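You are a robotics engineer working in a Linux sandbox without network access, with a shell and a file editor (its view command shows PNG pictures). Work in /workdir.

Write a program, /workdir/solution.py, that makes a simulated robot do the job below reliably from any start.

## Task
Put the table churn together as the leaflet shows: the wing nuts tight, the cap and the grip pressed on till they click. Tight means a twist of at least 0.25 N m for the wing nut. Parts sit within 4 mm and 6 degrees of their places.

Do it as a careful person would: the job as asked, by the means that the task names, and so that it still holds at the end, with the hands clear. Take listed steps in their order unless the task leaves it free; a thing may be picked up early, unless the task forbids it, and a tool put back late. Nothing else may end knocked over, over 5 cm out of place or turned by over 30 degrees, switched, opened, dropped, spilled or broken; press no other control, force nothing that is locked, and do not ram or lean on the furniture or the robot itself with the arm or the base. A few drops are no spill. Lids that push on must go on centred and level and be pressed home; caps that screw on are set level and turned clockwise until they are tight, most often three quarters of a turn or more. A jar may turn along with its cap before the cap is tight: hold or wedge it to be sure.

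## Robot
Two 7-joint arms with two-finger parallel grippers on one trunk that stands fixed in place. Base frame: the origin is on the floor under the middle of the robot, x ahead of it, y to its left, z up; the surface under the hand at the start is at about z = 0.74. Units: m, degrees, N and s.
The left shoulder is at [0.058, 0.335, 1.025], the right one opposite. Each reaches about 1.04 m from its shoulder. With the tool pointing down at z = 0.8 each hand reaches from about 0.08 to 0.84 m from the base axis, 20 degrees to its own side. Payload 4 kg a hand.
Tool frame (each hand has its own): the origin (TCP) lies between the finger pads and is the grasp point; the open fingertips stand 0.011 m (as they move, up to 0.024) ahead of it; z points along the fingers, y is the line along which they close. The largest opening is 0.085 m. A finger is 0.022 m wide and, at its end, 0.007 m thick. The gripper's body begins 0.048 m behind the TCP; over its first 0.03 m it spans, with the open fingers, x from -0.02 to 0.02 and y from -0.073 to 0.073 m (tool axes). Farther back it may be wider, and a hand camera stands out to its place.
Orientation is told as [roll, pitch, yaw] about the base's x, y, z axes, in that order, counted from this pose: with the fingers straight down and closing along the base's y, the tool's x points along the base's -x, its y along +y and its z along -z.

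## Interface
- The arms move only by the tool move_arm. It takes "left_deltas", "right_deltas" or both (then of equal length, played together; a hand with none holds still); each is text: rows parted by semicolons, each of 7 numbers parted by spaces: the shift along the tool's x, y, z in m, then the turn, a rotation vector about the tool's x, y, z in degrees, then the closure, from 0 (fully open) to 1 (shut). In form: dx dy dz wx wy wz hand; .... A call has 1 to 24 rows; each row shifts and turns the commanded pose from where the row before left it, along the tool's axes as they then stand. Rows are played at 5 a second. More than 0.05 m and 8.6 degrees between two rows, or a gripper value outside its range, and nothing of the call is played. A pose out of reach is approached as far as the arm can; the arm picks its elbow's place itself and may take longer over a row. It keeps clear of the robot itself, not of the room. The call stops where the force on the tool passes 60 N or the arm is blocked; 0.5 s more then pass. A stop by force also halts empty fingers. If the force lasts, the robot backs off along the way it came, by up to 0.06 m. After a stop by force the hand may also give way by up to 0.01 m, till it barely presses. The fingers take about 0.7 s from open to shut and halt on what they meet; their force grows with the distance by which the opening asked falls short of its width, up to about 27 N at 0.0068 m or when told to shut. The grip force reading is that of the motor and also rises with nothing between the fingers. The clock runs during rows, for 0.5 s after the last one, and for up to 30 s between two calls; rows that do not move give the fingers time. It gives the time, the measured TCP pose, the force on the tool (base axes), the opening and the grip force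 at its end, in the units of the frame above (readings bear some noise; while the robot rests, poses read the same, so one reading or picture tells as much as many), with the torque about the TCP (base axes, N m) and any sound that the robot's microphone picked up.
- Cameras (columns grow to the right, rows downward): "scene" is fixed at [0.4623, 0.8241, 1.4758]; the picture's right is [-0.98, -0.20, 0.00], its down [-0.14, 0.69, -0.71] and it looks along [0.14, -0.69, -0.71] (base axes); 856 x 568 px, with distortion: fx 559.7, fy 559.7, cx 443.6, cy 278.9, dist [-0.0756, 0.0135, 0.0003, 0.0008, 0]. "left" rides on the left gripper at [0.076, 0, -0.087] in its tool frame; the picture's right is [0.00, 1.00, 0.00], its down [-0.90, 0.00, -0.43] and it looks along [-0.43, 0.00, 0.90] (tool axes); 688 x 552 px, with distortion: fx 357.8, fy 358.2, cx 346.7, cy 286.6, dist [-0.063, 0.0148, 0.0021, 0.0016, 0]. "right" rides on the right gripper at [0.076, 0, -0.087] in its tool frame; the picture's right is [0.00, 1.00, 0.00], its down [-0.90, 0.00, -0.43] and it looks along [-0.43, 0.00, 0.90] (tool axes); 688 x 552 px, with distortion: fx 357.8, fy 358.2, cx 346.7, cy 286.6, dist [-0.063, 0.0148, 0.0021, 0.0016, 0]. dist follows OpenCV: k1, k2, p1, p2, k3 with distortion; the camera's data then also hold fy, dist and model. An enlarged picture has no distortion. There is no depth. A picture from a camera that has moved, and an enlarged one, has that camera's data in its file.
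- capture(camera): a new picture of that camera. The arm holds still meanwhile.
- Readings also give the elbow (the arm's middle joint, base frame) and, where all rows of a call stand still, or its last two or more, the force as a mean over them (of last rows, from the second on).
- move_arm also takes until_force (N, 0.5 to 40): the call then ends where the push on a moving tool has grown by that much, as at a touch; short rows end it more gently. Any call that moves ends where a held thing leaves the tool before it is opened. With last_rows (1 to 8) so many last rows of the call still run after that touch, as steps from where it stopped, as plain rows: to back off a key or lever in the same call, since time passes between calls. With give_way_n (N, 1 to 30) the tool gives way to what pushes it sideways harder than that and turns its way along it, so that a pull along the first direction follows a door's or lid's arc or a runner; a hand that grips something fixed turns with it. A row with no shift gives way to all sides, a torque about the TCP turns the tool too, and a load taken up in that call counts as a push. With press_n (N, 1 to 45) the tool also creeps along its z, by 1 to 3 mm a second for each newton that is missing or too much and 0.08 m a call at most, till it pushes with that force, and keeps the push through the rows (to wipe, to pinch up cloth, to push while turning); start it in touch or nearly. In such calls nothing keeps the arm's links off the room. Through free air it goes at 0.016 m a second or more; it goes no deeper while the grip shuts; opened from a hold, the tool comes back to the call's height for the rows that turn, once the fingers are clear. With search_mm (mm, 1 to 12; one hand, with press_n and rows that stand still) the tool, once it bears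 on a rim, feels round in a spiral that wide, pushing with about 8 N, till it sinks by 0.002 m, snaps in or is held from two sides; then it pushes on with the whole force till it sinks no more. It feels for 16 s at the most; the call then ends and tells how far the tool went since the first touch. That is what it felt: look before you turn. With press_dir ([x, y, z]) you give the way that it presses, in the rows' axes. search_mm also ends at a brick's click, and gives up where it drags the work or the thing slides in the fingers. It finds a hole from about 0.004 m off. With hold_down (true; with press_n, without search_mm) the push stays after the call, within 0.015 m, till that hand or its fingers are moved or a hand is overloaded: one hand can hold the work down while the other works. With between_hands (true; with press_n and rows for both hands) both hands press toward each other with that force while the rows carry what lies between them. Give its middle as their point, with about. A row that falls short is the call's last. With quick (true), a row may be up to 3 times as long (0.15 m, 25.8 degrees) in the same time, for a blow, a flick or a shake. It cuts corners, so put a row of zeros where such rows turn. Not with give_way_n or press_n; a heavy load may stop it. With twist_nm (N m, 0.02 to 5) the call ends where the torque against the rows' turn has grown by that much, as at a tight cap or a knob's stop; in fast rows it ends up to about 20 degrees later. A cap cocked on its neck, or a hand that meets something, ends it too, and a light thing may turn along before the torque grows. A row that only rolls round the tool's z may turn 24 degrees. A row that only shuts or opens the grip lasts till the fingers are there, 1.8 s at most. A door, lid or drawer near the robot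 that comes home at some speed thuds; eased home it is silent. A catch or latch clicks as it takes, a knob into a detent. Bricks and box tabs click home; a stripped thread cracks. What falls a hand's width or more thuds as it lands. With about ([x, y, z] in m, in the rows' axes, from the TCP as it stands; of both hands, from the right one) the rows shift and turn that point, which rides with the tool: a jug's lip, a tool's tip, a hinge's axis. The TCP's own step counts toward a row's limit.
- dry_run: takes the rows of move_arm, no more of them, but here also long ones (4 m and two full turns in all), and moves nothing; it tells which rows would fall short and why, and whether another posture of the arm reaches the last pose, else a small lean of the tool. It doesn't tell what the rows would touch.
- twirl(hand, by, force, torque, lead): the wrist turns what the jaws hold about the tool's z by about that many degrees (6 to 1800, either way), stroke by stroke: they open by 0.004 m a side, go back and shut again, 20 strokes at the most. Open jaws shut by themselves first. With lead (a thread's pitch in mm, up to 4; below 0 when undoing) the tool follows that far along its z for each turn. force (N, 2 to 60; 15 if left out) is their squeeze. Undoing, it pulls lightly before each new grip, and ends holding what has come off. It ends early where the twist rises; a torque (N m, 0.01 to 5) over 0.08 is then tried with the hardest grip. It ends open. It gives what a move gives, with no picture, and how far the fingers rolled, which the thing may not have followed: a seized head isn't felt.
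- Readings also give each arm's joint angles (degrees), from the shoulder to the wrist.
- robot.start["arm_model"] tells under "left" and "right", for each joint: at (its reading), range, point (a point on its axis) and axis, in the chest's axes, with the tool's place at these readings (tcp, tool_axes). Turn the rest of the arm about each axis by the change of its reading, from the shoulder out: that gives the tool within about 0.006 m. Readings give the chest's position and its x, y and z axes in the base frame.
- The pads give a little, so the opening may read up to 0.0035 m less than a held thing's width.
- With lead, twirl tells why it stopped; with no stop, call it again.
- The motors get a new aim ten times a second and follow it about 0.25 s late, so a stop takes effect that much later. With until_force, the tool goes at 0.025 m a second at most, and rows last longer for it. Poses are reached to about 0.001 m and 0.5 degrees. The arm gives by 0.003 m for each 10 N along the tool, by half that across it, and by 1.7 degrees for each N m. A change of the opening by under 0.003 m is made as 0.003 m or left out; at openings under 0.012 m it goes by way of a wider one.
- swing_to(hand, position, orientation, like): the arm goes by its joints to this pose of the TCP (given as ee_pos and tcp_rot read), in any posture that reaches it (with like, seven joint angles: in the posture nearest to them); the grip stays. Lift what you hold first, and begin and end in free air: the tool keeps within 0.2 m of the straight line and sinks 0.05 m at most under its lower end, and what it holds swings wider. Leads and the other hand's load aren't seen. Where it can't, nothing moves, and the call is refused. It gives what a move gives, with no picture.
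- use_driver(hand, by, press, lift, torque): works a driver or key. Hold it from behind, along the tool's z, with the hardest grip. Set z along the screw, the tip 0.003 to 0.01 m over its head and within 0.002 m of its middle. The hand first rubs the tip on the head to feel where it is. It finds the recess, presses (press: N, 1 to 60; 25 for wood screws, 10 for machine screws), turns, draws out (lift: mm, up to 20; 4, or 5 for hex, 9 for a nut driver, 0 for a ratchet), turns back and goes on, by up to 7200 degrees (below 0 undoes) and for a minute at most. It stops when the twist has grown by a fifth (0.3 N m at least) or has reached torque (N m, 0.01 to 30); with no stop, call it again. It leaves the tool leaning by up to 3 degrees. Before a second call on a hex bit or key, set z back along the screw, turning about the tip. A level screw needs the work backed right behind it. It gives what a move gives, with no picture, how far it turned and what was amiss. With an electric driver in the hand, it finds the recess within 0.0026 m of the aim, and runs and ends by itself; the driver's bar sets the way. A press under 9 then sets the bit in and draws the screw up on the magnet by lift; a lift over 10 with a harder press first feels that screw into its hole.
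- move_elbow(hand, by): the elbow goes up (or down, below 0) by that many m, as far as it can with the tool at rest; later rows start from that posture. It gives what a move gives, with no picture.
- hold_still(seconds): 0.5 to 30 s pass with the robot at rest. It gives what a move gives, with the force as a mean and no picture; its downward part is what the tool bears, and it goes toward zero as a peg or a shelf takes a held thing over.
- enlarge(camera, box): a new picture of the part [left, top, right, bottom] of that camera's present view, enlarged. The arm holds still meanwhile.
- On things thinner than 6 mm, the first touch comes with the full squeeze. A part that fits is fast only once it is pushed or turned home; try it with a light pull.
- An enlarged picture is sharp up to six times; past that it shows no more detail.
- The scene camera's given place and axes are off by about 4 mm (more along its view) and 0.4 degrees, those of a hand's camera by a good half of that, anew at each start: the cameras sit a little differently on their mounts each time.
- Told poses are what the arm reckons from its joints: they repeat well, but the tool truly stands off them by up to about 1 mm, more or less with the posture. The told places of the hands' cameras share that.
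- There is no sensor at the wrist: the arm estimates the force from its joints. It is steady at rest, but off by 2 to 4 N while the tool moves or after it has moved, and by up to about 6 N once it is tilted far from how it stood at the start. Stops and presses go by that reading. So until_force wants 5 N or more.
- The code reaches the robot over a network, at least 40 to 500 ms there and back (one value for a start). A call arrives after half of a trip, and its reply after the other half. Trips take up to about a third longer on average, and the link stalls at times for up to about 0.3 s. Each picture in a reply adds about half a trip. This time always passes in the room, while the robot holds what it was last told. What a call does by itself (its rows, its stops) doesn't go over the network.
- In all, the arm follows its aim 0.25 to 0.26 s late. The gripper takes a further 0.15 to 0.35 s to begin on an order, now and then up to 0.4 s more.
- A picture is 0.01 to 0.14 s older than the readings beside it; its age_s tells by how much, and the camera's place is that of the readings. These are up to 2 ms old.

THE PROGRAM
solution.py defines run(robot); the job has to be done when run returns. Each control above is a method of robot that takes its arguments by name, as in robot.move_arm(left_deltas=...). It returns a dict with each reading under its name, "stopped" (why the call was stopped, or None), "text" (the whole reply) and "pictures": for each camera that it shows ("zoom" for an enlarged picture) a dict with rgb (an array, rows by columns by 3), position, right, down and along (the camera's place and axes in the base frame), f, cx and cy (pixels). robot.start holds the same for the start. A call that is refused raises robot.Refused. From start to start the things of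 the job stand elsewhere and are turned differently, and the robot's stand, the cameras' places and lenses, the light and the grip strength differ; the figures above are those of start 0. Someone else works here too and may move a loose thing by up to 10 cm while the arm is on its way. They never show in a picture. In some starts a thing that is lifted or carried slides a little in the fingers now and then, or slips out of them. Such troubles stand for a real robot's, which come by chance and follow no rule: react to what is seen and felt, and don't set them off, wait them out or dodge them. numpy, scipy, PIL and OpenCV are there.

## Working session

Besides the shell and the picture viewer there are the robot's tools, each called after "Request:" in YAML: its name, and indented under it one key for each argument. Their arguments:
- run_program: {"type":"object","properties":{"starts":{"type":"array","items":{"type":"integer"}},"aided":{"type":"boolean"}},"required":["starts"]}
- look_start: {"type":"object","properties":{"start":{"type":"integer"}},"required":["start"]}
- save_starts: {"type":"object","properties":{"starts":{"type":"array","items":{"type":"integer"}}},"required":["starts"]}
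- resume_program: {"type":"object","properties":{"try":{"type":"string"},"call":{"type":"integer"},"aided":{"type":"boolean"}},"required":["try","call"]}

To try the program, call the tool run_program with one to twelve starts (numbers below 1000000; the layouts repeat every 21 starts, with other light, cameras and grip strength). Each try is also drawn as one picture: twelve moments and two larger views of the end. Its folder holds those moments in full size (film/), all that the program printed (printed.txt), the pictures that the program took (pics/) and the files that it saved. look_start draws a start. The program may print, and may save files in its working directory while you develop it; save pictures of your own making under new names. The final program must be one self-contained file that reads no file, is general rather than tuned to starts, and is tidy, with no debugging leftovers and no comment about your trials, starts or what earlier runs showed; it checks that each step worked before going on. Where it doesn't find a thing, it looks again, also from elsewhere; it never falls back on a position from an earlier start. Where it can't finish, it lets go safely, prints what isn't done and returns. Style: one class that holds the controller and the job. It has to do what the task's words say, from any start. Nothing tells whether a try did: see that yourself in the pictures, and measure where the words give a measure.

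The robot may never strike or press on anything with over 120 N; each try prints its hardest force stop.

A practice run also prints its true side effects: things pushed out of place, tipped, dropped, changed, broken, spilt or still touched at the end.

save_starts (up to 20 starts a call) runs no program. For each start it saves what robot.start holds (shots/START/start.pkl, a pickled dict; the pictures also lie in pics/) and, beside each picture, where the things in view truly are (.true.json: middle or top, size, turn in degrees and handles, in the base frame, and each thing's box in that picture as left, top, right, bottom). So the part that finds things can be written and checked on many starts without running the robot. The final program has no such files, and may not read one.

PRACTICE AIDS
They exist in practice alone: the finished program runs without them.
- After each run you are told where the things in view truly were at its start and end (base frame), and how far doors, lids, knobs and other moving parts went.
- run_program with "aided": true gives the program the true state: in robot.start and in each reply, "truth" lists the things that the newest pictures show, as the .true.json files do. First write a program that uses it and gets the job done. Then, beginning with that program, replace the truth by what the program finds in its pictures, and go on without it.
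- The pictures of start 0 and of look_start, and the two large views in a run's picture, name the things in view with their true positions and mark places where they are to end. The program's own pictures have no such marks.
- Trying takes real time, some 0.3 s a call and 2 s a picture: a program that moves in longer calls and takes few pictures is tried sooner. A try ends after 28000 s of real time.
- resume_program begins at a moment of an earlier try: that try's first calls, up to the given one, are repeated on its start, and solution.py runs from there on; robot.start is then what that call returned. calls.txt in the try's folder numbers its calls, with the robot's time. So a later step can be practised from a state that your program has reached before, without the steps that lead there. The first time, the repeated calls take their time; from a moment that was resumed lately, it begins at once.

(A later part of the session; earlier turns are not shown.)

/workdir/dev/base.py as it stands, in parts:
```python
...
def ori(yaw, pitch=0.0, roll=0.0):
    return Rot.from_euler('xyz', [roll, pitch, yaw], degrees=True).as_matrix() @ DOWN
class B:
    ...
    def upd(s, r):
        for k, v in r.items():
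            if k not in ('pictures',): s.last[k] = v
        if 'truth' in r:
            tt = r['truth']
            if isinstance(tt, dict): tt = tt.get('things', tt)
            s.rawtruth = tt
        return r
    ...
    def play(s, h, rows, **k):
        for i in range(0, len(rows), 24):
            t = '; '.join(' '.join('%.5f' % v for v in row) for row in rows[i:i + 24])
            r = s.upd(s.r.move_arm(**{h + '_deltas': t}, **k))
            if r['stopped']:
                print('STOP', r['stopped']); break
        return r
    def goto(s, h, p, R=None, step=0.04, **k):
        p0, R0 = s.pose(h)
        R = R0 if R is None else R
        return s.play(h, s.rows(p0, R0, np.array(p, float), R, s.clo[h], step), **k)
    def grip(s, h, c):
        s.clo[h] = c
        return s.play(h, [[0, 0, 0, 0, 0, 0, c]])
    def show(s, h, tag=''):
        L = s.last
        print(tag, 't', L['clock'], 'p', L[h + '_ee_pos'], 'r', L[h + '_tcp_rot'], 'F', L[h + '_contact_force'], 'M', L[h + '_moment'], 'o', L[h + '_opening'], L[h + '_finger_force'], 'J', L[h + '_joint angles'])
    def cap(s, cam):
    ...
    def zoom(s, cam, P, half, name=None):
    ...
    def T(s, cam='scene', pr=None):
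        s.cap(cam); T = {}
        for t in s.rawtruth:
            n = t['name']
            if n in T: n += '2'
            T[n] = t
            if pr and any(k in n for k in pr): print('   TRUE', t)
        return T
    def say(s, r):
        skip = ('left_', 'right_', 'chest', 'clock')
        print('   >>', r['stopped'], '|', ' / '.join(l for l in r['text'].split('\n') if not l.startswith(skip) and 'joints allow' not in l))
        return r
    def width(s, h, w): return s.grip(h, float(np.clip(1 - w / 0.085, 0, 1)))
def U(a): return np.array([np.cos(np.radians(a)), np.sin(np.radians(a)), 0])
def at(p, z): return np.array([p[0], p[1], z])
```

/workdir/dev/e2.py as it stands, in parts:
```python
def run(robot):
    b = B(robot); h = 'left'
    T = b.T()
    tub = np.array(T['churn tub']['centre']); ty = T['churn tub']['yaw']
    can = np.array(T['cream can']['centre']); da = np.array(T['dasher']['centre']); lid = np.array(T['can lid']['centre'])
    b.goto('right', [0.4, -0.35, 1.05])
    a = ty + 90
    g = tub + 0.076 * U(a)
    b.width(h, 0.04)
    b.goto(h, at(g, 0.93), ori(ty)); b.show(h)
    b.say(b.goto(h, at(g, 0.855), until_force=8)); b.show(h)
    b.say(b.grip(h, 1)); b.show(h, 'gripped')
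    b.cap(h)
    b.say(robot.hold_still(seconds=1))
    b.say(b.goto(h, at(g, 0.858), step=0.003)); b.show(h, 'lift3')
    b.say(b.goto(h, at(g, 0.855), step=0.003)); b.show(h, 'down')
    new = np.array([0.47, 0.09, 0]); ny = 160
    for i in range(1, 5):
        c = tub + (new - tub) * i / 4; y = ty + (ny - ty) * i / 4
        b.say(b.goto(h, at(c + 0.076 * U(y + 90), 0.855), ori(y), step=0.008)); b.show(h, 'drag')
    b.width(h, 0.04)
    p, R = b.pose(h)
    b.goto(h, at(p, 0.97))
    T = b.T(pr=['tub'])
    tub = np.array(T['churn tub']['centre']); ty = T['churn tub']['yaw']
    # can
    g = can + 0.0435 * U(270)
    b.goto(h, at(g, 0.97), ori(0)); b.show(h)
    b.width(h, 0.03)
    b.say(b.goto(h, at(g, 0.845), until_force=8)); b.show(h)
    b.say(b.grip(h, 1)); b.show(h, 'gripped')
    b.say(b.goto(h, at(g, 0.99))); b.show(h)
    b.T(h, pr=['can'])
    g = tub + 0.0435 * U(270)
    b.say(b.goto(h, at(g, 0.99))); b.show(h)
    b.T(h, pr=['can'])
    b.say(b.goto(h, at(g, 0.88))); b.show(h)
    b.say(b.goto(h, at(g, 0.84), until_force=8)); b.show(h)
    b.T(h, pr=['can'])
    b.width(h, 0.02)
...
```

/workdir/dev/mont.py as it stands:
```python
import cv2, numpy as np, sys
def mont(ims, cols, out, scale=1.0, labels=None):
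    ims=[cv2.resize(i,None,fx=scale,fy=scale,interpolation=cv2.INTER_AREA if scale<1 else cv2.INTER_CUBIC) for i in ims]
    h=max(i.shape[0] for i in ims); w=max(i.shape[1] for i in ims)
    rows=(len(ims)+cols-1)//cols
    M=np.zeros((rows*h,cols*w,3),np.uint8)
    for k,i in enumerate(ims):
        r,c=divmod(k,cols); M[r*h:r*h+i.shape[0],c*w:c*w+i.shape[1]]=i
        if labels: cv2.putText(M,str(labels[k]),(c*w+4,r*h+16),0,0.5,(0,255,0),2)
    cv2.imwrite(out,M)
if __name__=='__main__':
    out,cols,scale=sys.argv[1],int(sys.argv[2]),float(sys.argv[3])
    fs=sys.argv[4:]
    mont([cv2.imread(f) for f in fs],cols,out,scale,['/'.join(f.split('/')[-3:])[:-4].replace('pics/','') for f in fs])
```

```bash
cd /workdir; R=runs/006_start8; grep -v '>> None | $' $R/printed.txt | cut -c1-210 | head -60
```

```text
 t 7.5 p [0.5341, 0.0953, 0.93] r [0.1, 0.1, 116.1] F [0.2, 0.4, -0.4] M [-0.14, -0.02, 0.14] o 0.0403 0.2 J [15.7, 36.7, -18.1, 78.6, 11.6, 66.5, 28.7]
 t 11.0 p [0.5336, 0.0963, 0.8548] r [0.1, 0.1, 115.9] F [-0.2, -1.5, 1.0] M [0.37, -0.1, 0.4] o 0.0403 0.1 J [16.2, 41.7, -16.9, 84.7, 13.4, 55.7, 27.4]
gripped t 12.4 p [0.5343, 0.0967, 0.8549] r [-1.0, 0.1, 116.0] F [1.1, -0.5, 1.0] M [0.36, -0.57, 0.22] o 0.0107 31.7 J [16.9, 41.2, -16.3, 85.4, 14.1, 54.7, 26.6]
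lift3 t 15.0 p [0.5333, 0.0958, 0.8573] r [-1.1, 0.0, 116.0] F [1.8, -0.2, -2.5] M [0.67, -0.58, 0.1] o 0.0104 31.5 J [17.1, 41.0, -16.3, 85.3, 14.1, 55.0, 26.4]
down t 15.8 p [0.5333, 0.0947, 0.8566] r [-1.3, -0.1, 116.2] F [-1.9, -0.4, 1.1] M [0.65, -0.69, 0.21] o 0.0104 31.5 J [17.4, 41.1, -16.1, 85.3, 14.2, 54.9, 26.0]
drag t 17.3 p [0.5112, 0.0738, 0.856] r [0.0, 0.2, 126.5] F [2.0, 0.4, 1.2] M [0.57, -0.57, -0.41] o 0.0111 31.4 J [20.9, 40.1, -14.1, 87.0, 11.1, 54.1, 15.2]
drag t 18.9 p [0.4846, 0.0532, 0.8561] r [0.1, 0.0, 137.6] F [3.8, 1.1, 0.2] M [0.56, -0.53, -0.08] o 0.0115 31.6 J [26.0, 38.5, -11.2, 89.5, 8.6, 52.8, 2.4]
drag t 20.2 p [0.4654, 0.0349, 0.8557] r [-0.5, -0.2, 149.2] F [4.9, 3.1, 3.3] M [0.46, -0.23, -0.25] o 0.0118 31.5 J [31.4, 37.8, -7.7, 90.5, 6.6, 52.4, -10.7]
drag t 21.6 p [0.4429, 0.0167, 0.8556] r [0.3, -0.3, 159.6] F [3.9, -1.0, 0.8] M [0.92, -0.33, -0.34] o 0.0126 31.3 J [35.5, 36.9, -5.4, 92.1, 3.7, 51.4, -21.7]
   TRUE {'name': 'churn tub', 'centre': [0.478, 0.081, 0.825], 'size': [0.208, 0.162, 0.17], 'yaw': 148.0, 'tilt': 0, 'foot_top_z': [0.74, 0.91]}
 t 28.9 p [0.6256, 0.4239, 0.9702] r [-0.3, 0.2, -0.1] F [-1.8, -0.2, -0.5] M [0.09, -0.29, 0.05] o 0.04 0.0 J [-27.2, 45.0, -39.2, 62.2, 26.6, 81.3, 172.9]
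 t 35.7 p [0.6247, 0.4238, 0.8448] r [0.2, 0.1, -0.1] F [1.5, 1.2, -1.0] M [-0.16, 0.33, 0.3] o 0.03 0.0 J [-27.3, 51.7, -36.1, 73.9, 31.2, 64.2, 168.2]
gripped t 37.1 p [0.6247, 0.4238, 0.845] r [0.3, 0.1, -0.1] F [1.7, 1.3, -1.0] M [-0.15, 0.19, 0.29] o 0.0041 29.3 J [-27.3, 51.6, -36.1, 73.9, 31.2, 64.2, 168.2]
 t 38.5 p [0.6249, 0.4234, 0.989] r [0.0, 0.2, -0.1] F [-1.2, -0.5, -5.7] M [-0.13, -0.24, 0.17] o 0.0041 28.9 J [-26.7, 44.1, -39.4, 60.1, 26.4, 84.0, 173.2]
   TRUE {'name': 'cream can', 'centre': [0.625, 0.466, 0.94], 'size': [0.09, 0.09, 0.105], 'yaw': -91.0, 'tilt': 0, 'foot_top_z': [0.887, 0.993]}
   TRUE {'name': 'can lid', 'centre': [0.48, 0.473, 0.757], 'size': [0.094, 0.094, 0.027], 'yaw': -91.0, 'tilt': 0, 'foot_top_z': [0.744, 0.771]}
   TRUE {'name': 'cream can tray', 'centre': [0.554, 0.424, 0.747], 'size': [0.24, 0.28, 0.014], 'yaw': -91.0, 'tilt': 0, 'foot_top_z': [0.74, 0.754]}
 t 42.0 p [0.4788, 0.0371, 0.9896] r [0.0, 0.1, -0.1] F [1.0, -0.4, -3.0] M [-0.04, 0.25, 0.13] o 0.0041 29.5 J [11.9, 36.0, -41.5, 75.7, 23.5, 77.0, 126.9]
   TRUE {'name': 'cream can', 'centre': [0.478, 0.08, 0.941], 'size': [0.09, 0.09, 0.105], 'yaw': -91.0, 'tilt': 0, 'foot_top_z': [0.888, 0.994]}
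   TRUE {'name': 'can lid', 'centre': [0.48, 0.473, 0.757], 'size': [0.094, 0.094, 0.027], 'yaw': -91.0, 'tilt': 0, 'foot_top_z': [0.744, 0.771]}
 t 43.3 p [0.4774, 0.0378, 0.8808] r [0.0, 0.0, -0.1] F [-0.9, 0.3, -1.4] M [-0.14, 0.02, 0.25] o 0.0041 28.9 J [12.7, 42.2, -38.4, 86.6, 28.4, 61.2, 122.4]
STOP stopped in row 2 (left hand): the force on the tool changed by as much as was asked; the commanded pose now lies on the row's line, as far along as the tool got
   >> stopped in row 2 (left hand): the force on the tool changed by as much as was asked; the commanded pose now lies on the row's line, as far along as the tool got | stopped in row 2 (left hand): the force o
 t 45.4 p [0.4782, 0.0373, 0.855] r [0.2, 0.1, -0.1] F [-0.8, -1.0, -2.0] M [0.0, 0.02, 0.36] o 0.0041 29.1 J [13.3, 44.3, -37.2, 87.9, 29.9, 58.2, 121.2]
   TRUE {'name': 'cream can', 'centre': [0.478, 0.08, 0.807], 'size': [0.09, 0.09, 0.105], 'yaw': -91.0, 'tilt': 0, 'foot_top_z': [0.754, 0.859]}
   TRUE {'name': 'can lid', 'centre': [0.48, 0.473, 0.757], 'size': [0.094, 0.094, 0.027], 'yaw': -91.0, 'tilt': 0, 'foot_top_z': [0.744, 0.771]}
   TRUE {'name': 'cream can tray', 'centre': [0.554, 0.424, 0.747], 'size': [0.24, 0.28, 0.014], 'yaw': -91.0, 'tilt': 0, 'foot_top_z': [0.74, 0.754]}
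   TRUE {'name': 'churn tub', 'centre': [0.478, 0.081, 0.825], 'size': [0.208, 0.162, 0.17], 'yaw': 148.0, 'tilt': 0, 'foot_top_z': [0.74, 0.91]}
   TRUE {'name': 'cream can', 'centre': [0.478, 0.08, 0.806], 'size': [0.09, 0.09, 0.105], 'yaw': -91.0, 'tilt': 0, 'foot_top_z': [0.754, 0.859]}
   TRUE {'name': 'can lid', 'centre': [0.48, 0.473, 0.757], 'size': [0.094, 0.094, 0.027], 'yaw': -91.0, 'tilt': 0, 'foot_top_z': [0.744, 0.771]}
 t 52.5 p [0.5477, 0.3738, 0.9698] r [-0.1, 0.0, 19.0] F [-1.6, -1.1, -1.5] M [0.07, -0.2, 0.06] o 0.05 0.0 J [-27.9, 33.1, -37.6, 82.8, 20.5, 71.0, 149.2]
 t 56.3 p [0.5485, 0.3746, 0.8891] r [0.1, -0.1, 19.0] F [-0.2, 0.3, -0.9] M [-0.09, -0.04, 0.2] o 0.05 0.1 J [-26.6, 38.3, -35.0, 90.3, 24.6, 59.2, 145.7]
gripped t 57.8 p [0.5484, 0.3745, 0.8893] r [0.1, -0.2, 19.0] F [-0.2, 0.4, -0.9] M [-0.09, -0.03, 0.21] o 0.0 25.9 J [-26.6, 38.3, -35.1, 90.3, 24.6, 59.2, 145.7]
 t 59.2 p [0.5475, 0.375, 1.0406] r [0.0, -0.2, 19.0] F [-0.6, 0.0, -1.7] M [-0.07, -0.1, 0.09] o 0.0 25.6 J [-27.9, 30.1, -39.0, 74.0, 18.7, 82.1, 151.3]
   TRUE {'name': 'dasher', 'centre': [0.467, 0.235, 0.768], 'size': [0.08, 0.08, 0.164], 'yaw': -28.0, 'tilt': 103, 'foot_top_z': [0.695, 0.842]}
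 t 61.4 p [0.4785, 0.0803, 1.0401] r [0.2, 0.1, 58.1] F [-0.3, -0.8, -0.7] M [0.07, 0.06, -0.03] o 0.0 25.9 J [11.5, 28.6, -32.3, 74.3, 14.9, 81.4, 79.0]
   TRUE {'name': 'dasher', 'centre': [0.467, 0.235, 0.768], 'size': [0.08, 0.08, 0.164], 'yaw': -28.0, 'tilt': 103, 'foot_top_z': [0.695, 0.842]}
 t 68.5 p [0.4784, 0.0813, 0.8801] r [0.1, 0.2, 57.9] F [0.2, 0.3, 0.6] M [-0.14, 0.03, 0.23] o 0.0 25.7 J [12.4, 37.3, -29.0, 91.7, 20.4, 56.5, 74.3]
   TRUE {'name': 'churn tub', 'centre': [0.478, 0.081, 0.825], 'size': [0.208, 0.162, 0.17], 'yaw': 148.0, 'tilt': 0, 'foot_top_z': [0.74, 0.91]}
   TRUE {'name': 'cream can', 'centre': [0.478, 0.08, 0.806], 'size': [0.09, 0.09, 0.105], 'yaw': -91.0, 'tilt': 0, 'foot_top_z': [0.754, 0.859]}
   TRUE {'name': 'dasher', 'centre': [0.467, 0.235, 0.768], 'size': [0.08, 0.08, 0.164], 'yaw': -28.0, 'tilt': 103, 'foot_top_z': [0.695, 0.842]}
   TRUE {'name': 'can lid', 'centre': [0.48, 0.473, 0.757], 'size': [0.094, 0.094, 0.027], 'yaw': -91.0, 'tilt': 0, 'foot_top_z': [0.744, 0.771]}
   TRUE {'name': 'cream can tray', 'centre': [0.554, 0.424, 0.747], 'size': [0.24, 0.28, 0.014], 'yaw': -91.0, 'tilt': 0, 'foot_top_z': [0.74, 0.754]}
 t 75.8 p [0.4805, 0.4727, 0.9812] r [0.0, -0.1, 20.1] F [-1.8, 0.3, 0.7] M [-0.09, -0.25, 0.0] o 0.0607 0.0 J [-44.4, 26.5, -38.1, 90.9, 17.2, 68.6, 162.8]
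 t 80.2 p [0.4796, 0.4727, 0.7813] r [0.0, 0.0, 20.1] F [-0.5, 0.3, 0.2] M [-0.07, -0.19, 0.18] o 0.0607 0.0 J [-37.5, 43.2, -28.1, 105.7, 30.9, 38.9, 151.2]
gripped t 82.1 p [0.4796, 0.4727, 0.7817] r [0.0, 0.0, 20.1] F [-0.4, 0.1, 0.0] M [-0.03, -0.22, 0.19] o 0.0296 31.4 J [-37.5, 43.1, -28.1, 105.7, 30.9, 38.8, 151.2]
 t 84.4 p [0.4797, 0.4731, 0.9796] r [0.0, 0.0, 20.1] F [1.0, -1.3, -0.7] M [0.34, 0.09, 0.11] o 0.0296 31.5 J [-44.5, 26.5, -38.0, 91.1, 17.2, 68.4, 162.9]
   TRUE {'name': 'can lid', 'centre': [0.48, 0.473, 0.955], 'size': [0.094, 0.094, 0.027], 'yaw': -91.0, 'tilt': 0, 'foot_top_z': [0.942, 0.969]}
 t 87.2 p [0.478, 0.0809, 0.9777] r [0.0, 0.0, 20.1] F [1.2, 0.5, -1.1] M [-0.05, 0.21, 0.07] o 0.0296 31.3 J [7.0, 32.8, -39.4, 82.5, 21.1, 72.2, 111.5]
   TRUE {'name': 'dasher', 'centre': [0.467, 0.235, 0.768], 'size': [0.08, 0.08, 0.164], 'yaw': -28.0, 'tilt': 103, 'foot_top_z': [0.695, 0.842]}
   TRUE {'name': 'can lid', 'centre': [0.478, 0.081, 0.954], 'size': [0.094, 0.094, 0.027], 'yaw': -91.0, 'tilt': 0, 'foot_top_z': [0.94, 0.967]}
STOP stopped in row 3 (left hand): the force on the tool changed by as much as was asked; the commanded pose now lies on the row's line, as far along as the tool got
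   >> stopped in row 3 (left hand): the force on the tool changed by as much as was asked; the commanded pose now lies on the row's line, as far along as the tool got | stopped in row 3 (left hand): the force o
 t 92.0 p [0.4785, 0.0808, 0.8886] r [0.0, -0.1, 20.1] F [-1.2, -0.7, 0.2] M [0.11, -0.12, 0.19] o 0.0296 31.7 J [8.4, 38.4, -36.5, 90.9, 25.6, 59.2, 107.6]
   TRUE {'name': 'dasher', 'centre': [0.467, 0.235, 0.768], 'size': [0.08, 0.08, 0.164], 'yaw': -28.0, 'tilt': 103, 'foot_top_z': [0.695, 0.842]}
   TRUE {'name': 'can lid', 'centre': [0.479, 0.081, 0.865], 'size': [0.094, 0.094, 0.027], 'yaw': -91.0, 'tilt': 0, 'foot_top_z': [0.851, 0.878]}
   TRUE {'name': 'churn tub', 'centre': [0.478, 0.081, 0.825], 'size': [0.208, 0.162, 0.17], 'yaw': 148.0, 'tilt': 0, 'foot_top_z': [0.74, 0.91]}
   TRUE {'name': 'cream can', 'centre': [0.478, 0.08, 0.806], 'size': [0.09, 0.09, 0.105], 'yaw': -91.0, 'tilt': 0, 'foot_top_z': [0.754, 0.859]}
   TRUE {'name': 'dasher', 'centre': [0.467, 0.235, 0.768], 'size': [0.08, 0.08, 0.164], 'yaw': -28.0, 'tilt': 103, 'foot_top_z': [0.695, 0.842]}
   TRUE {'name': 'can lid', 'centre': [0.479, 0.081, 0.865], 'size': [0.094, 0.094, 0.027], 'yaw': -91.0, 'tilt': 0, 'foot_top_z': [0.851, 0.878]}
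```

View /workdir/runs/006_start8/film.png

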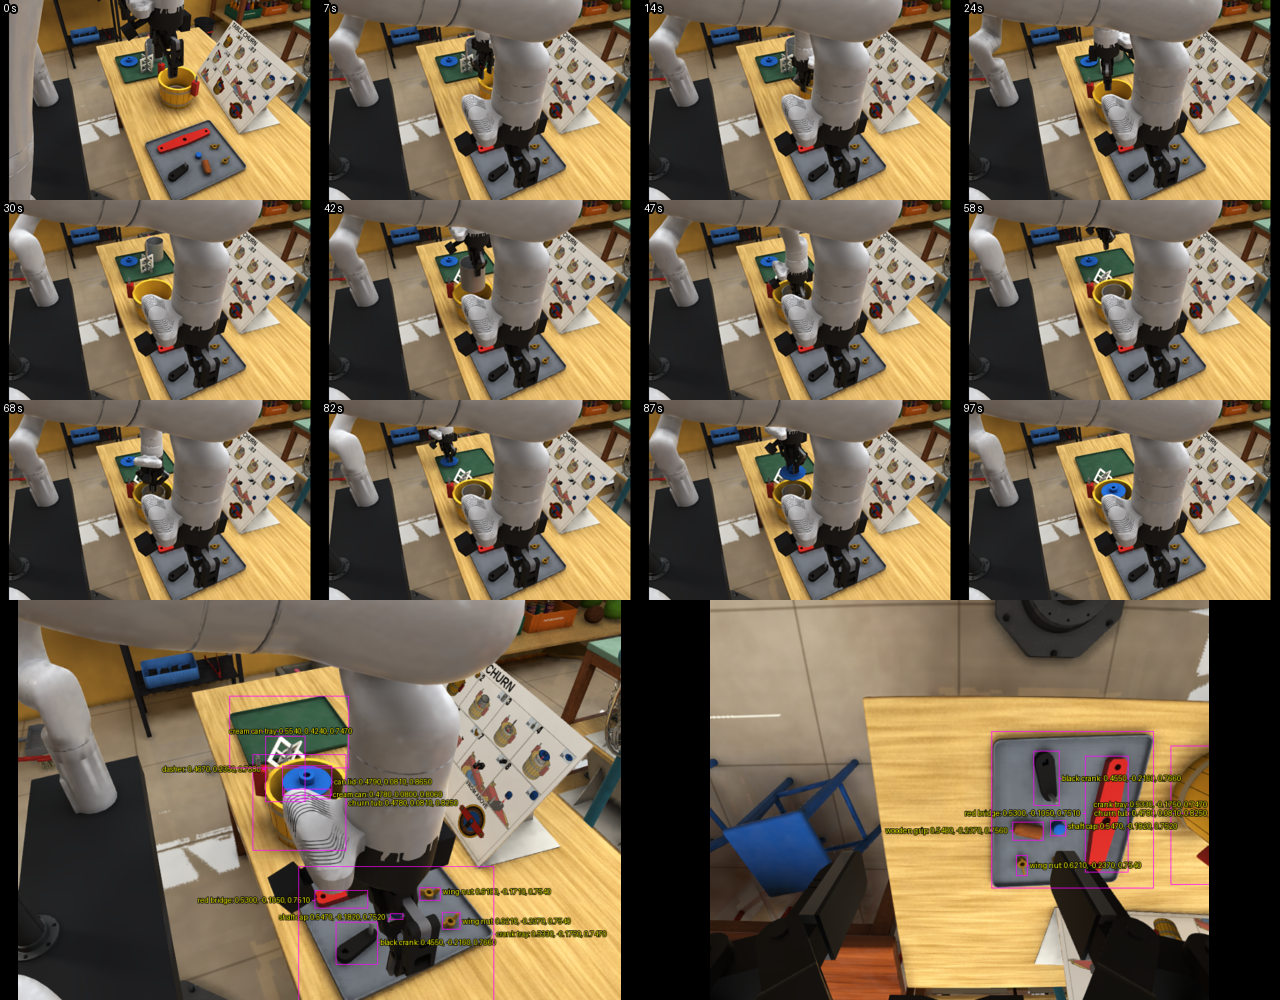

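```bash
cd /workdir
python3 - <<'E'
s=open('dev/e2.py').read()
s=s.replace("at(g, 0.99)","at(g, 1.03)").replace("b.goto('right', [0.4, -0.35, 1.05])","b.goto('right', [0.3, -0.45, 1.1])")
s+='''
    T = b.T()
    h = 'right'
    br = np.array(T['red bridge']['centre']); by = T['red bridge']['yaw']
    b.width(h, 0.07)
    b.goto(h, at(br, 0.85), ori(by)); b.show(h)
    b.say(b.goto(h, at(br, 0.766), until_force=8)); b.show(h)
    b.say(b.grip(h, 1)); b.show(h, 'gripped')
    b.say(b.goto(h, at(br, 0.96))); b.show(h)
    T = b.T(h, pr=['bridge'])
    b.say(b.goto(h, at(tub, 0.96), ori(ty))); b.show(h)
    T = b.T(h, pr=['bridge', 'dash'])
    b.say(b.goto(h, at(tub, 0.885), until_force=8)); b.show(h)
    T = b.T(h, pr=['bridge', 'dash', 'tub'])
'''
open('dev/e2.py','w').write(s)
E
cat dev/base.py dev/e2.py > solution.py
```

```text
(no output)
```

Request:
run_program:
  starts: [8]
  aided: true

```text
start 8: the program ran to its end; ended at 113 s after 71 calls; force stops 0; side effects: churn bridge is still touched; picture: runs/007_start8/film.png
truly, at the start (base frame, m): churn tub middle [0.602, 0.129, 0.825], turned 116.0 degrees; cream can middle [0.625, 0.467, 0.796], turned -91.0 degrees; dasher middle [0.548, 0.374, 0.826], turned -71.0 degrees; can lid middle [0.48, 0.473, 0.757], turned -91.0 degrees; red bridge middle [0.53, -0.105, 0.751], turned 3.0 degrees; black crank middle [0.455, -0.216, 0.766], turned 16.0 degrees; wing nut middle [0.618, -0.171, 0.754], turned -17.0 degrees; wing nut middle [0.621, -0.237, 0.754], turned 13.0 degrees; shaft cap middle [0.547, -0.182, 0.752], turned 98.0 degrees; wooden grip middle [0.548, -0.237, 0.756], turned -2.0 degrees; crank tray middle [0.533, -0.175, 0.747], turned -87.0 degrees
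truly, at the end (base frame, m): churn tub middle [0.478, 0.082, 0.825], turned 148.0 degrees; cream can middle [0.478, 0.081, 0.806], turned -91.0 degrees; dasher middle [0.478, 0.081, 0.84], turned -32.0 degrees; can lid middle [0.478, 0.082, 0.865], turned -91.0 degrees; red bridge middle [0.515, -0.047, 0.944], turned 48.0 degrees; black crank middle [0.455, -0.216, 0.766], turned 16.0 degrees; wing nut middle [0.618, -0.171, 0.754], turned -17.0 degrees; wing nut middle [0.621, -0.237, 0.754], turned 13.0 degrees; shaft cap middle [0.547, -0.182, 0.752], turned 98.0 degrees; wooden grip middle [0.551, -0.238, 0.756], turned -13.0 degrees; crank tray middle [0.533, -0.175, 0.747], turned -87.0 degrees; cream can tray middle [0.554, 0.424, 0.747], turned -91.0 degrees; leaflet middle [0.857, 0.048, 0.873], turned -95.0 degrees
 TRUE {'name': 'can lid', 'centre': [0.478, 0.082, 0.865], 'size': [0.094, 0.094, 0.027], 'yaw': -91.0, 'tilt': 0, 'foot_top_z': [0.851, 0.878]}
   TRUE {'name': 'cream can tray', 'centre': [0.554, 0.424, 0.747], 'size': [0.24, 0.28, 0.014], 'yaw': -91.0, 'tilt': 0, 'foot_top_z': [0.74, 0.754]}
 t 102.9 p [0.5293, -0.1037, 0.8504] r [-0.1, 0.0, 3.1] F [0.9, -1.6, 0.7] M [0.19, 0.12, -0.01] o 0.0703 0.1 J [173.0, -52.3, 123.2, 88.4, 46.8, 65.5, 123.2]
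   >> None | 
 t 106.8 p [0.5307, -0.1057, 0.7655] r [0.0, -0.1, 3.1] F [-0.6, 0.0, 0.9] M [0.13, -0.07, 0.07] o 0.0699 0.1 J [175.2, -59.0, 129.3, 91.7, 53.1, 56.1, 119.2]
   >> None | 
gripped t 108.2 p [0.5304, -0.1054, 0.7665] r [0.0, -0.1, 3.2] F [-1.2, -1.4, 1.0] M [0.25, -0.08, 0.02] o 0.04 31.9 J [175.2, -58.9, 129.2, 91.6, 53.1, 56.3, 119.2]
   >> None | 
 t 109.9 p [0.5298, -0.1049, 0.9602] r [0.0, -0.1, 3.1] F [1.0, 1.0, -2.2] M [-0.11, 0.1, -0.07] o 0.04 31.7 J [171.7, -44.7, 118.2, 79.5, 39.3, 78.5, 129.3]
   TRUE {'name': 'red bridge', 'centre': [0.529, -0.105, 0.945], 'size': [0.212, 0.04, 0.014], 'yaw': 3.0, 'tilt': 0, 'foot_top_z': [0.937, 0.952]}
   >> None | right hand out of reach, approached as far as the arm can: row 7 (row 7: joint 1 at its end (1 is at the shoulder); short by 0.012 m and 8.0 degrees)
 t 111.9 p [0.5161, -0.0464, 0.9596] r [0.3, -0.1, 48.1] F [0.4, -1.0, -4.3] M [0.19, -0.04, 0.04] o 0.04 31.8 J [175.5, -59.8, 93.7, 75.9, 59.6, 93.8, 156.6]
   TRUE {'name': 'dasher', 'centre': [0.478, 0.081, 0.84], 'size': [0.08, 0.08, 0.164], 'yaw': -32.0, 'tilt': 0, 'foot_top_z': [0.758, 0.922]}
   TRUE {'name': 'red bridge', 'centre': [0.516, -0.047, 0.944], 'size': [0.212, 0.04, 0.014], 'yaw': 48.0, 'tilt': 0, 'foot_top_z': [0.937, 0.951]}
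   >> None | right hand out of reach, approached as far as the arm can: row 1 (row 1: joint 1 at its end (1 is at the shoulder); short by 0.037 m and 0.0 degrees)
 t 112.8 p [0.515, -0.0466, 0.96] r [0.2, -0.2, 48.5] F [-1.0, -0.5, -4.5] M [0.16, -0.2, -0.01] o 0.04 32.1 J [175.4, -61.1, 91.4, 76.1, 61.4, 95.2, 155.9]
   TRUE {'name': 'churn tub', 'centre': [0.478, 0.082, 0.825], 'size': [0.208, 0.162, 0.17], 'yaw': 148.0, 'tilt': 0, 'foot_top_z': [0.74, 0.91]}
   TRUE {'name': 'dasher', 'centre': [0.478, 0.081, 0.84], 'size': [0.08, 0.08, 0.164], 'yaw': -32.0, 'tilt': 0, 'foot_top_z': [0.758, 0.922]}
   TRUE {'name': 'red bridge', 'centre': [0.515, -0.047, 0.944], 'size': [0.212, 0.04, 0.014], 'yaw': 48.0, 'tilt': 0, 'foot_top_z': [0.937, 0.952]}
```

```bash
cd /workdir; sed -n '56,64p' runs/007_start8/calls.txt; cat > dev/e3.py <<'E'
def run(robot):
    b = B(robot)
    T = b.T()
    tub = np.array(T['churn tub']['centre']); ty = T['churn tub']['yaw']
    h = 'right'
    b.show(h); b.show('left')
    b.say(b.upd(robot.swing_to(hand=h, position=[0.47, -0.22, 1.0], orientation=[0, 0, 0], like=[-10, 31, -35, 86, 22, 70, 142]))); b.show(h)
    T.update(b.T(h))
    br = np.array(T['red bridge']['centre']); by = T['red bridge']['yaw']
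    b.width(h, 0.07)
    b.goto(h, at(br, 0.85), ori(by)); b.show(h)
    b.goto(h, at(br, 0.766), until_force=8); b.show(h)
    b.grip(h, 1); b.show(h, 'gripped')
    b.goto(h, at(br, 0.96)); b.show(h)
    b.T(h, pr=['bridge'])
    b.say(b.goto(h, at(tub, 0.96), ori(ty))); b.show(h)
    b.T(h, pr=['bridge', 'dash'])
    b.goto(h, at(tub, 0.885), until_force=8); b.show(h)
    b.T(h, pr=['bridge', 'dash', 'tub'])
    b.say(b.play(h, [[0,0,0,0,0,0,1]]*4, press_n=10, search_mm=4)); b.show(h)
    b.T(h, pr=['bridge', 'dash', 'tub'])
    b.width(h, 0.06)
    b.goto(h, at(tub, 0.98))
    T.update(b.T(h, pr=['bridge', 'tub']))
    tub = np.array(T['churn tub']['centre']); ty = T['churn tub']['yaw']
    n = T['wing nut']; P = np.array(n['centre'])
    b.goto(h, at(P, 0.98), ori(n['yaw'] % 180 if n['yaw'] < -30 else n['yaw']))
    b.width(h, 0.04)
    b.goto(h, at(P, 0.80))
    b.goto(h, at(P, 0.767), until_force=8); b.show(h)
    b.grip(h, 1); b.show(h, 'gripped')
    b.goto(h, at(P, 0.96)); b.show(h)
    b.T(h, pr=['nut'])
    b.zoom(h, at(P, 0.945), 0.03, 'nut_held')
    S = tub + 0.092 * U(ty + 180)
    b.goto(h, at(S, 0.96), ori(90)); b.show(h)
    b.T(h, pr=['nut'])
    b.zoom(h, at(S, 0.925), 0.05, 'nut_over')
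    b.goto(h, at(S, 0.91), until_force=6); b.show(h)
    b.T(h, pr=['nut'])
    b.zoom(h, at(S, 0.91), 0.04, 'nut_on')
E
cat dev/base.py dev/e3.py > solution.py
```

```text
56 93.7 s move_arm
57 95.0 s move_arm
58 95.1 s capture
59 97.5 s move_arm
60 97.5 s enlarge
61 97.6 s capture
62 99.6 s move_arm
63 102.9 s move_arm
64 106.8 s move_arm
```

Request:
resume_program:
  try: "runs/007_start8"
  call: 59
  aided: true

```text
start 8: the program ran to its end; ended at 161 s after 32 calls; force stops 0; side effects: churn nut0 is still touched; picture: runs/008_start8/film.png
truly, at the start (base frame, m): churn tub middle [0.602, 0.129, 0.825], turned 116.0 degrees; cream can middle [0.625, 0.467, 0.796], turned -91.0 degrees; dasher middle [0.548, 0.374, 0.826], turned -71.0 degrees; can lid middle [0.48, 0.473, 0.757], turned -91.0 degrees; red bridge middle [0.53, -0.105, 0.751], turned 3.0 degrees; black crank middle [0.455, -0.216, 0.766], turned 16.0 degrees; wing nut middle [0.618, -0.171, 0.754], turned -17.0 degrees; wing nut middle [0.621, -0.237, 0.754], turned 13.0 degrees; shaft cap middle [0.547, -0.182, 0.752], turned 98.0 degrees; wooden grip middle [0.548, -0.237, 0.756], turned -2.0 degrees; crank tray middle [0.533, -0.175, 0.747], turned -87.0 degrees
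truly, at the end (base frame, m): churn tub middle [0.48, 0.082, 0.825], turned 150.0 degrees; cream can middle [0.479, 0.083, 0.806], turned -87.0 degrees; dasher middle [0.478, 0.084, 0.84], turned -26.0 degrees; can lid middle [0.478, 0.084, 0.864], turned -87.0 degrees; red bridge middle [0.516, 0.05, 0.868], turned 82.0 degrees; black crank middle [0.452, -0.217, 0.766], turned 15.0 degrees; wing nut middle [0.561, 0.016, 0.912], turned 63.0 degrees; wing nut middle [0.617, -0.242, 0.754], turned 11.0 degrees; shaft cap middle [0.544, -0.186, 0.752], turned 97.0 degrees; wooden grip middle [0.541, -0.24, 0.757], turned 166.0 degrees; crank tray middle [0.531, -0.178, 0.747], turned -88.0 degrees; leaflet middle [0.857, 0.048, 0.873], turned -95.0 degrees; cream can tray middle [0.554, 0.424, 0.747], turned -91.0 degrees
': 148.0, 'tilt': 0, 'foot_top_z': [0.74, 0.91]}
   TRUE {'name': 'dasher', 'centre': [0.47, 0.085, 0.843], 'size': [0.08, 0.08, 0.164], 'yaw': -29.0, 'tilt': 5, 'foot_top_z': [0.758, 0.929]}
   TRUE {'name': 'red bridge', 'centre': [0.486, 0.062, 0.888], 'size': [0.212, 0.04, 0.014], 'yaw': 77.0, 'tilt': 8, 'foot_top_z': [0.866, 0.91]}
   TRUE {'name': 'churn tub', 'centre': [0.478, 0.082, 0.825], 'size': [0.208, 0.162, 0.17], 'yaw': 148.0, 'tilt': 0, 'foot_top_z': [0.74, 0.91]}
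   TRUE {'name': 'red bridge', 'centre': [0.514, 0.048, 0.868], 'size': [0.212, 0.04, 0.014], 'yaw': 80.0, 'tilt': 11, 'foot_top_z': [0.847, 0.89]}
 t 149.1 p [0.6176, -0.1706, 0.7673] r [-0.1, -0.1, -17.1] F [-0.9, -1.5, 1.1] M [0.23, -0.04, 0.16] o 0.0403 0.1 J [-13.5, 77.4, -76.2, 74.6, 74.1, 80.5, 104.6]
gripped t 150.5 p [0.6174, -0.1704, 0.7678] r [-0.1, -0.1, -17.1] F [-0.8, -0.2, 0.8] M [0.16, -0.06, 0.1] o 0.0181 31.2 J [-13.5, 77.3, -76.3, 74.6, 74.0, 80.6, 104.6]
 t 152.8 p [0.6182, -0.1711, 0.959] r [-0.1, -0.1, -17.1] F [0.4, -1.0, -1.4] M [0.16, 0.09, -0.03] o 0.0181 32.3 J [-11.1, 63.3, -84.3, 61.3, 64.0, 98.0, 112.2]
   TRUE {'name': 'wing nut', 'centre': [0.618, -0.171, 0.945], 'size': [0.038, 0.018, 0.02], 'yaw': -18.0, 'tilt': 0, 'foot_top_z': [0.935, 0.955]}
   TRUE {'name': 'wing nut', 'centre': [0.617, -0.242, 0.754], 'size': [0.038, 0.018, 0.02], 'yaw': 11.0, 'tilt': 0, 'foot_top_z': [0.744, 0.764]}
 t 157.2 p [0.5704, -0.0172, 0.9596] r [-0.2, -0.2, 63.3] F [-1.0, -1.3, -0.5] M [0.22, -0.16, 0.14] o 0.0181 31.5 J [9.9, 78.0, -115.2, 56.6, 93.8, 117.4, 175.1]
   TRUE {'name': 'wing nut', 'centre': [0.571, -0.018, 0.946], 'size': [0.038, 0.018, 0.02], 'yaw': 63.0, 'tilt': 0, 'foot_top_z': [0.936, 0.956]}
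   TRUE {'name': 'wing nut', 'centre': [0.617, -0.242, 0.754], 'size': [0.038, 0.018, 0.02], 'yaw': 11.0, 'tilt': 0, 'foot_top_z': [0.744, 0.764]}
STOP stopped in row 2 (right hand): the force on the tool changed by as much as was asked; the commanded pose now lies on the row's line, as far along as the tool got
 t 160.4 p [0.5605, 0.017, 0.9259] r [-0.2, 0.1, 63.2] F [-0.9, -0.7, -1.2] M [0.08, -0.14, -0.04] o 0.0181 31.5 J [12.0, 77.8, -106.5, 56.7, 88.7, 110.5, 172.5]
   TRUE {'name': 'wing nut', 'centre': [0.561, 0.016, 0.912], 'size': [0.038, 0.018, 0.02], 'yaw': 63.0, 'tilt': 0, 'foot_top_z': [0.902, 0.922]}
   TRUE {'name': 'wing nut', 'centre': [0.617, -0.242, 0.754], 'size': [0.038, 0.018, 0.02], 'yaw': 11.0, 'tilt': 0, 'foot_top_z': [0.744, 0.764]}
```

```bash
cd /workdir; R=runs/008_start8; grep -v '>> None | $' $R/printed.txt | grep -v TRUE | cut -c1-330 | head -20
```

```text
 t 97.5 p [0.3007, -0.4497, 1.1] r [0.0, 0.0, 0.0] F [-0.3, -2.5, -1.3] M [0.35, 0.01, 0.09] o 0.0851 0.2 J [64.4, -26.2, 59.5, 103.5, 22.3, 90.4, 172.6]
 t 97.5 p [0.4007, 0.3502, 1.0509] r [-0.1, -0.2, 20.0] F [0.2, -0.1, -1.7] M [0.1, 0.06, 0.0] o 0.0496 0.1 J [-38.9, 7.7, -39.9, 99.3, 5.1, 74.6, 157.9]
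 t 103.5 p [0.4705, -0.2199, 1.0001] r [0.1, 0.1, 0.1] F [-0.6, 1.0, 1.9] M [-0.08, -0.1, -0.01] o 0.0851 0.0 J [-14.0, 23.6, -41.4, 91.9, 16.2, 70.7, 149.7]
 t 106.3 p [0.53, -0.105, 0.8491] r [-0.3, 0.0, 2.9] F [-1.3, -1.5, 0.1] M [0.21, -0.25, 0.0] o 0.0703 0.0 J [6.1, 45.1, -34.2, 86.0, 28.4, 57.8, 135.0]
 t 110.2 p [0.5299, -0.1058, 0.7664] r [-0.3, -0.1, 2.9] F [0.1, -1.1, -0.4] M [0.18, 0.07, 0.2] o 0.0699 0.0 J [7.9, 52.1, -30.4, 89.7, 33.2, 47.5, 131.2]
gripped t 112.1 p [0.5299, -0.1056, 0.7664] r [-0.2, -0.1, 2.9] F [0.8, -1.1, 0.4] M [0.18, 0.18, 0.18] o 0.04 31.9 J [7.9, 52.1, -30.4, 89.7, 33.2, 47.5, 131.3]
 t 113.6 p [0.5299, -0.1048, 0.9599] r [-0.2, -0.1, 2.9] F [0.9, -1.3, -4.8] M [0.18, 0.2, 0.05] o 0.04 31.4 J [4.3, 38.2, -38.8, 76.8, 24.1, 73.3, 138.9]
   >> None | right hand out of reach, approached as far as the arm can: row 11 (row 11: joint 6, 7 at its end (1 is at the shoulder); short by 0.01 m and 7.0 degrees)
 t 116.8 p [0.5015, -0.0082, 0.9592] r [-0.5, -0.2, 78.2] F [0.9, 1.2, -3.8] M [-0.12, 0.06, 0.03] o 0.04 31.7 J [8.7, 78.1, -115.4, 71.1, 86.7, 117.5, 175.0]
STOP stopped in row 3 (right hand): the force on the tool changed by as much as was asked; the commanded pose now lies on the row's line, as far along as the tool got
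 t 121.5 p [0.4848, 0.0601, 0.904] r [-0.5, -0.2, 78.1] F [2.1, -1.0, -1.2] M [0.04, 0.12, 0.08] o 0.04 32.4 J [13.8, 74.6, -97.0, 68.8, 78.4, 101.6, 173.5]
   >> None | the right tool went since the first touch: [0.001, 0.0035, -0.0003]
 t 138.8 p [0.4854, 0.0631, 0.9034] r [-0.2, -0.3, 77.7] F [0.9, -2.3, 2.7] M [0.1, -0.21, -0.08] o 0.04 31.9 J [14.0, 73.2, -94.2, 67.9, 76.0, 99.7, 174.1]
 t 149.1 p [0.6176, -0.1706, 0.7673] r [-0.1, -0.1, -17.1] F [-0.9, -1.5, 1.1] M [0.23, -0.04, 0.16] o 0.0403 0.1 J [-13.5, 77.4, -76.2, 74.6, 74.1, 80.5, 104.6]
gripped t 150.5 p [0.6174, -0.1704, 0.7678] r [-0.1, -0.1, -17.1] F [-0.8, -0.2, 0.8] M [0.16, -0.06, 0.1] o 0.0181 31.2 J [-13.5, 77.3, -76.3, 74.6, 74.0, 80.6, 104.6]
 t 152.8 p [0.6182, -0.1711, 0.959] r [-0.1, -0.1, -17.1] F [0.4, -1.0, -1.4] M [0.16, 0.09, -0.03] o 0.0181 32.3 J [-11.1, 63.3, -84.3, 61.3, 64.0, 98.0, 112.2]
 t 157.2 p [0.5704, -0.0172, 0.9596] r [-0.2, -0.2, 63.3] F [-1.0, -1.3, -0.5] M [0.22, -0.16, 0.14] o 0.0181 31.5 J [9.9, 78.0, -115.2, 56.6, 93.8, 117.4, 175.1]
STOP stopped in row 2 (right hand): the force on the tool changed by as much as was asked; the commanded pose now lies on the row's line, as far along as the tool got
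 t 160.4 p [0.5605, 0.017, 0.9259] r [-0.2, 0.1, 63.2] F [-0.9, -0.7, -1.2] M [0.08, -0.14, -0.04] o 0.0181 31.5 J [12.0, 77.8, -106.5, 56.7, 88.7, 110.5, 172.5]
```

```bash
cd /workdir
python3 - <<'E'
s=open('dev/e3.py').read()
s=s.replace("ori(ty)","ori(ty - 180)").replace("ori(90)","ori(-90)")
open('dev/e3.py','w').write(s)
s=open('dev/base.py').read()
s=s.replace("print('STOP', r['stopped'])","print('STOP', r['stopped'][:90])")
s=s.replace("print('   TRUE', t)","print('   TRUE', t['name'], t['centre'], t['yaw'], t['tilt'], t['foot_top_z'])")
s=s.replace("print('   >>', r['stopped'], '|',","print('   >>',")
s=s.replace("'J', L[h + '_joint angles']","'J7', L[h + '_joint angles'][6]")
open('dev/base.py','w').write(s)
E
cat dev/base.py dev/e3.py > solution.py
```

```text
(no output)
```

Request:
resume_program:
  try: "runs/007_start8"
  call: 59
  aided: true

```text
start 8: the program ran to its end; ended at 157 s after 32 calls; force stops 0; side effects: churn nut0 is still touched; picture: runs/009_start8/film.png
truly, at the start (base frame, m): churn tub middle [0.602, 0.129, 0.825], turned 116.0 degrees; cream can middle [0.625, 0.467, 0.796], turned -91.0 degrees; dasher middle [0.548, 0.374, 0.826], turned -71.0 degrees; can lid middle [0.48, 0.473, 0.757], turned -91.0 degrees; red bridge middle [0.53, -0.105, 0.751], turned 3.0 degrees; black crank middle [0.455, -0.216, 0.766], turned 16.0 degrees; wing nut middle [0.618, -0.171, 0.754], turned -17.0 degrees; wing nut middle [0.621, -0.237, 0.754], turned 13.0 degrees; shaft cap middle [0.547, -0.182, 0.752], turned 98.0 degrees; wooden grip middle [0.548, -0.237, 0.756], turned -2.0 degrees; crank tray middle [0.533, -0.175, 0.747], turned -87.0 degrees
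truly, at the end (base frame, m): churn tub middle [0.48, 0.077, 0.825], turned 146.0 degrees; cream can middle [0.479, 0.077, 0.806], turned -93.0 degrees; dasher middle [0.48, 0.077, 0.84], turned -35.0 degrees; can lid middle [0.479, 0.078, 0.864], turned -93.0 degrees; red bridge middle [0.478, 0.077, 0.889], turned -34.0 degrees; black crank middle [0.456, -0.215, 0.766], turned 16.0 degrees; wing nut middle [0.556, 0.025, 0.913], turned -89.0 degrees; wing nut middle [0.622, -0.236, 0.754], turned 13.0 degrees; shaft cap middle [0.547, -0.181, 0.752], turned 98.0 degrees; wooden grip middle [0.552, -0.237, 0.757], turned -12.0 degrees; crank tray middle [0.534, -0.174, 0.747], turned -87.0 degrees; leaflet middle [0.857, 0.048, 0.873], turned -95.0 degrees; cream can tray middle [0.554, 0.424, 0.747], turned -91.0 degrees
3, -0.1052, 0.7671] r [-0.1, 0.1, 2.9] F [1.0, -0.2, -0.3] M [0.09, 0.13, 0.14] o 0.04 31.8 J7 131.4
 t 113.7 p [0.5294, -0.105, 0.9601] r [-0.1, 0.2, 2.9] F [1.5, -0.6, -3.7] M [0.12, 0.27, -0.01] o 0.04 31.6 J7 138.9
   TRUE red bridge [0.529, -0.105, 0.944] 3.0 0 [0.937, 0.951]
   >> 
 t 115.3 p [0.4788, 0.0819, 0.9582] r [0.0, 0.0, -32.1] F [-0.3, -0.7, -3.6] M [0.07, -0.14, 0.04] o 0.04 32.1 J7 91.0
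   TRUE dasher [0.478, 0.081, 0.84] -32.0 0 [0.758, 0.922]
   TRUE red bridge [0.479, 0.082, 0.943] -32.0 0 [0.935, 0.95]
STOP stopped in row 2 (right hand): the force on the tool changed by as much as was asked; the 
 t 118.7 p [0.4777, 0.0821, 0.9051] r [0.1, 0.1, -31.9] F [0.7, -0.7, -3.9] M [0.06, 0.17, 0.14] o 0.04 30.8 J7 89.8
   TRUE churn tub [0.478, 0.082, 0.825] 148.0 0 [0.74, 0.91]
   TRUE dasher [0.478, 0.081, 0.84] -32.0 0 [0.758, 0.922]
   TRUE red bridge [0.478, 0.082, 0.889] -32.0 0 [0.882, 0.896]
   >> the right tool went since the first touch: [0.0006, -0.0051, -0.0034]
 t 135.9 p [0.4785, 0.077, 0.9014] r [0.3, -0.6, -32.6] F [4.6, -3.8, 4.6] M [0.31, -0.08, 0.01] o 0.04 31.2 J7 88.9
   TRUE churn tub [0.48, 0.077, 0.825] 146.0 0 [0.74, 0.91]
   TRUE dasher [0.48, 0.077, 0.84] -34.0 0 [0.758, 0.922]
   TRUE red bridge [0.478, 0.078, 0.889] -34.0 0 [0.882, 0.896]
   TRUE churn tub [0.48, 0.077, 0.825] 146.0 0 [0.74, 0.91]
   TRUE red bridge [0.478, 0.078, 0.889] -34.0 0 [0.882, 0.896]
 t 147.2 p [0.6176, -0.1708, 0.7662] r [0.2, 0.1, -17.4] F [-0.3, -1.9, -1.3] M [0.16, 0.06, 0.16] o 0.0403 0.0 J7 127.1
gripped t 148.6 p [0.618, -0.1704, 0.7677] r [0.1, 0.1, -17.4] F [-0.9, 0.0, 2.3] M [-0.14, 0.01, 0.1] o 0.0181 31.6 J7 127.1
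 t 150.9 p [0.618, -0.1715, 0.9588] r [0.2, 0.1, -17.3] F [-2.0, -1.2, -0.5] M [0.12, -0.24, 0.0] o 0.0181 32.1 J7 132.4
   TRUE wing nut [0.618, -0.172, 0.945] -17.0 0 [0.935, 0.955]
   TRUE wing nut [0.622, -0.236, 0.754] 13.0 0 [0.744, 0.764]
 t 154.5 p [0.5559, 0.0249, 0.9597] r [0.2, -0.1, -89.6] F [0.6, 1.0, -1.5] M [-0.22, 0.0, -0.06] o 0.0181 31.5 J7 48.2
   TRUE wing nut [0.556, 0.025, 0.946] -89.0 0 [0.936, 0.956]
   TRUE wing nut [0.622, -0.236, 0.754] 13.0 0 [0.744, 0.764]
STOP stopped in row 2 (right hand): the force on the tool changed by as much as was asked; the 
 t 156.9 p [0.556, 0.025, 0.9271] r [0.2, 0.0, -89.6] F [-1.0, -1.1, 2.0] M [0.16, -0.16, 0.2] o 0.0181 31.8 J7 47.7
   TRUE wing nut [0.556, 0.025, 0.913] -89.0 0 [0.903, 0.923]
   TRUE wing nut [0.622, -0.236, 0.754] 13.0 0 [0.744, 0.764]
```

```bash
cd /workdir; tail -3 runs/009_start8/calls.txt; python3 dev/mont.py view/a.png 3 0.8 runs/009_start8/nut_{held,over,on}.png; cat > dev/e4.py <<'E'
def run(robot):
    b = B(robot); h = 'right'; b.clo[h] = 1
    b.show(h)
    for i in range(2):
        b.say(b.play(h, [[0,0,0,0,0,15 * (1 - 2 * (i == 0)) * 0.0 + (15 if i == 1 else -0.0), 1]]*(12 if i else 4), press_n=4)); b.show(h)
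        b.T(h, pr=['nut', 'tub'])
    for i in range(6):
        r = b.say(b.upd(robot.twirl(hand=h, by=360, force=20, torque=0.35, lead=2))); b.show(h)
        b.T(h, pr=['nut', 'tub'])
        if i == 0: print(r.keys())
E
cat dev/base.py dev/e4.py > solution.py
```

```text
89 156.9 s move_arm
90 157.0 s capture
91 157.1 s enlarge
```

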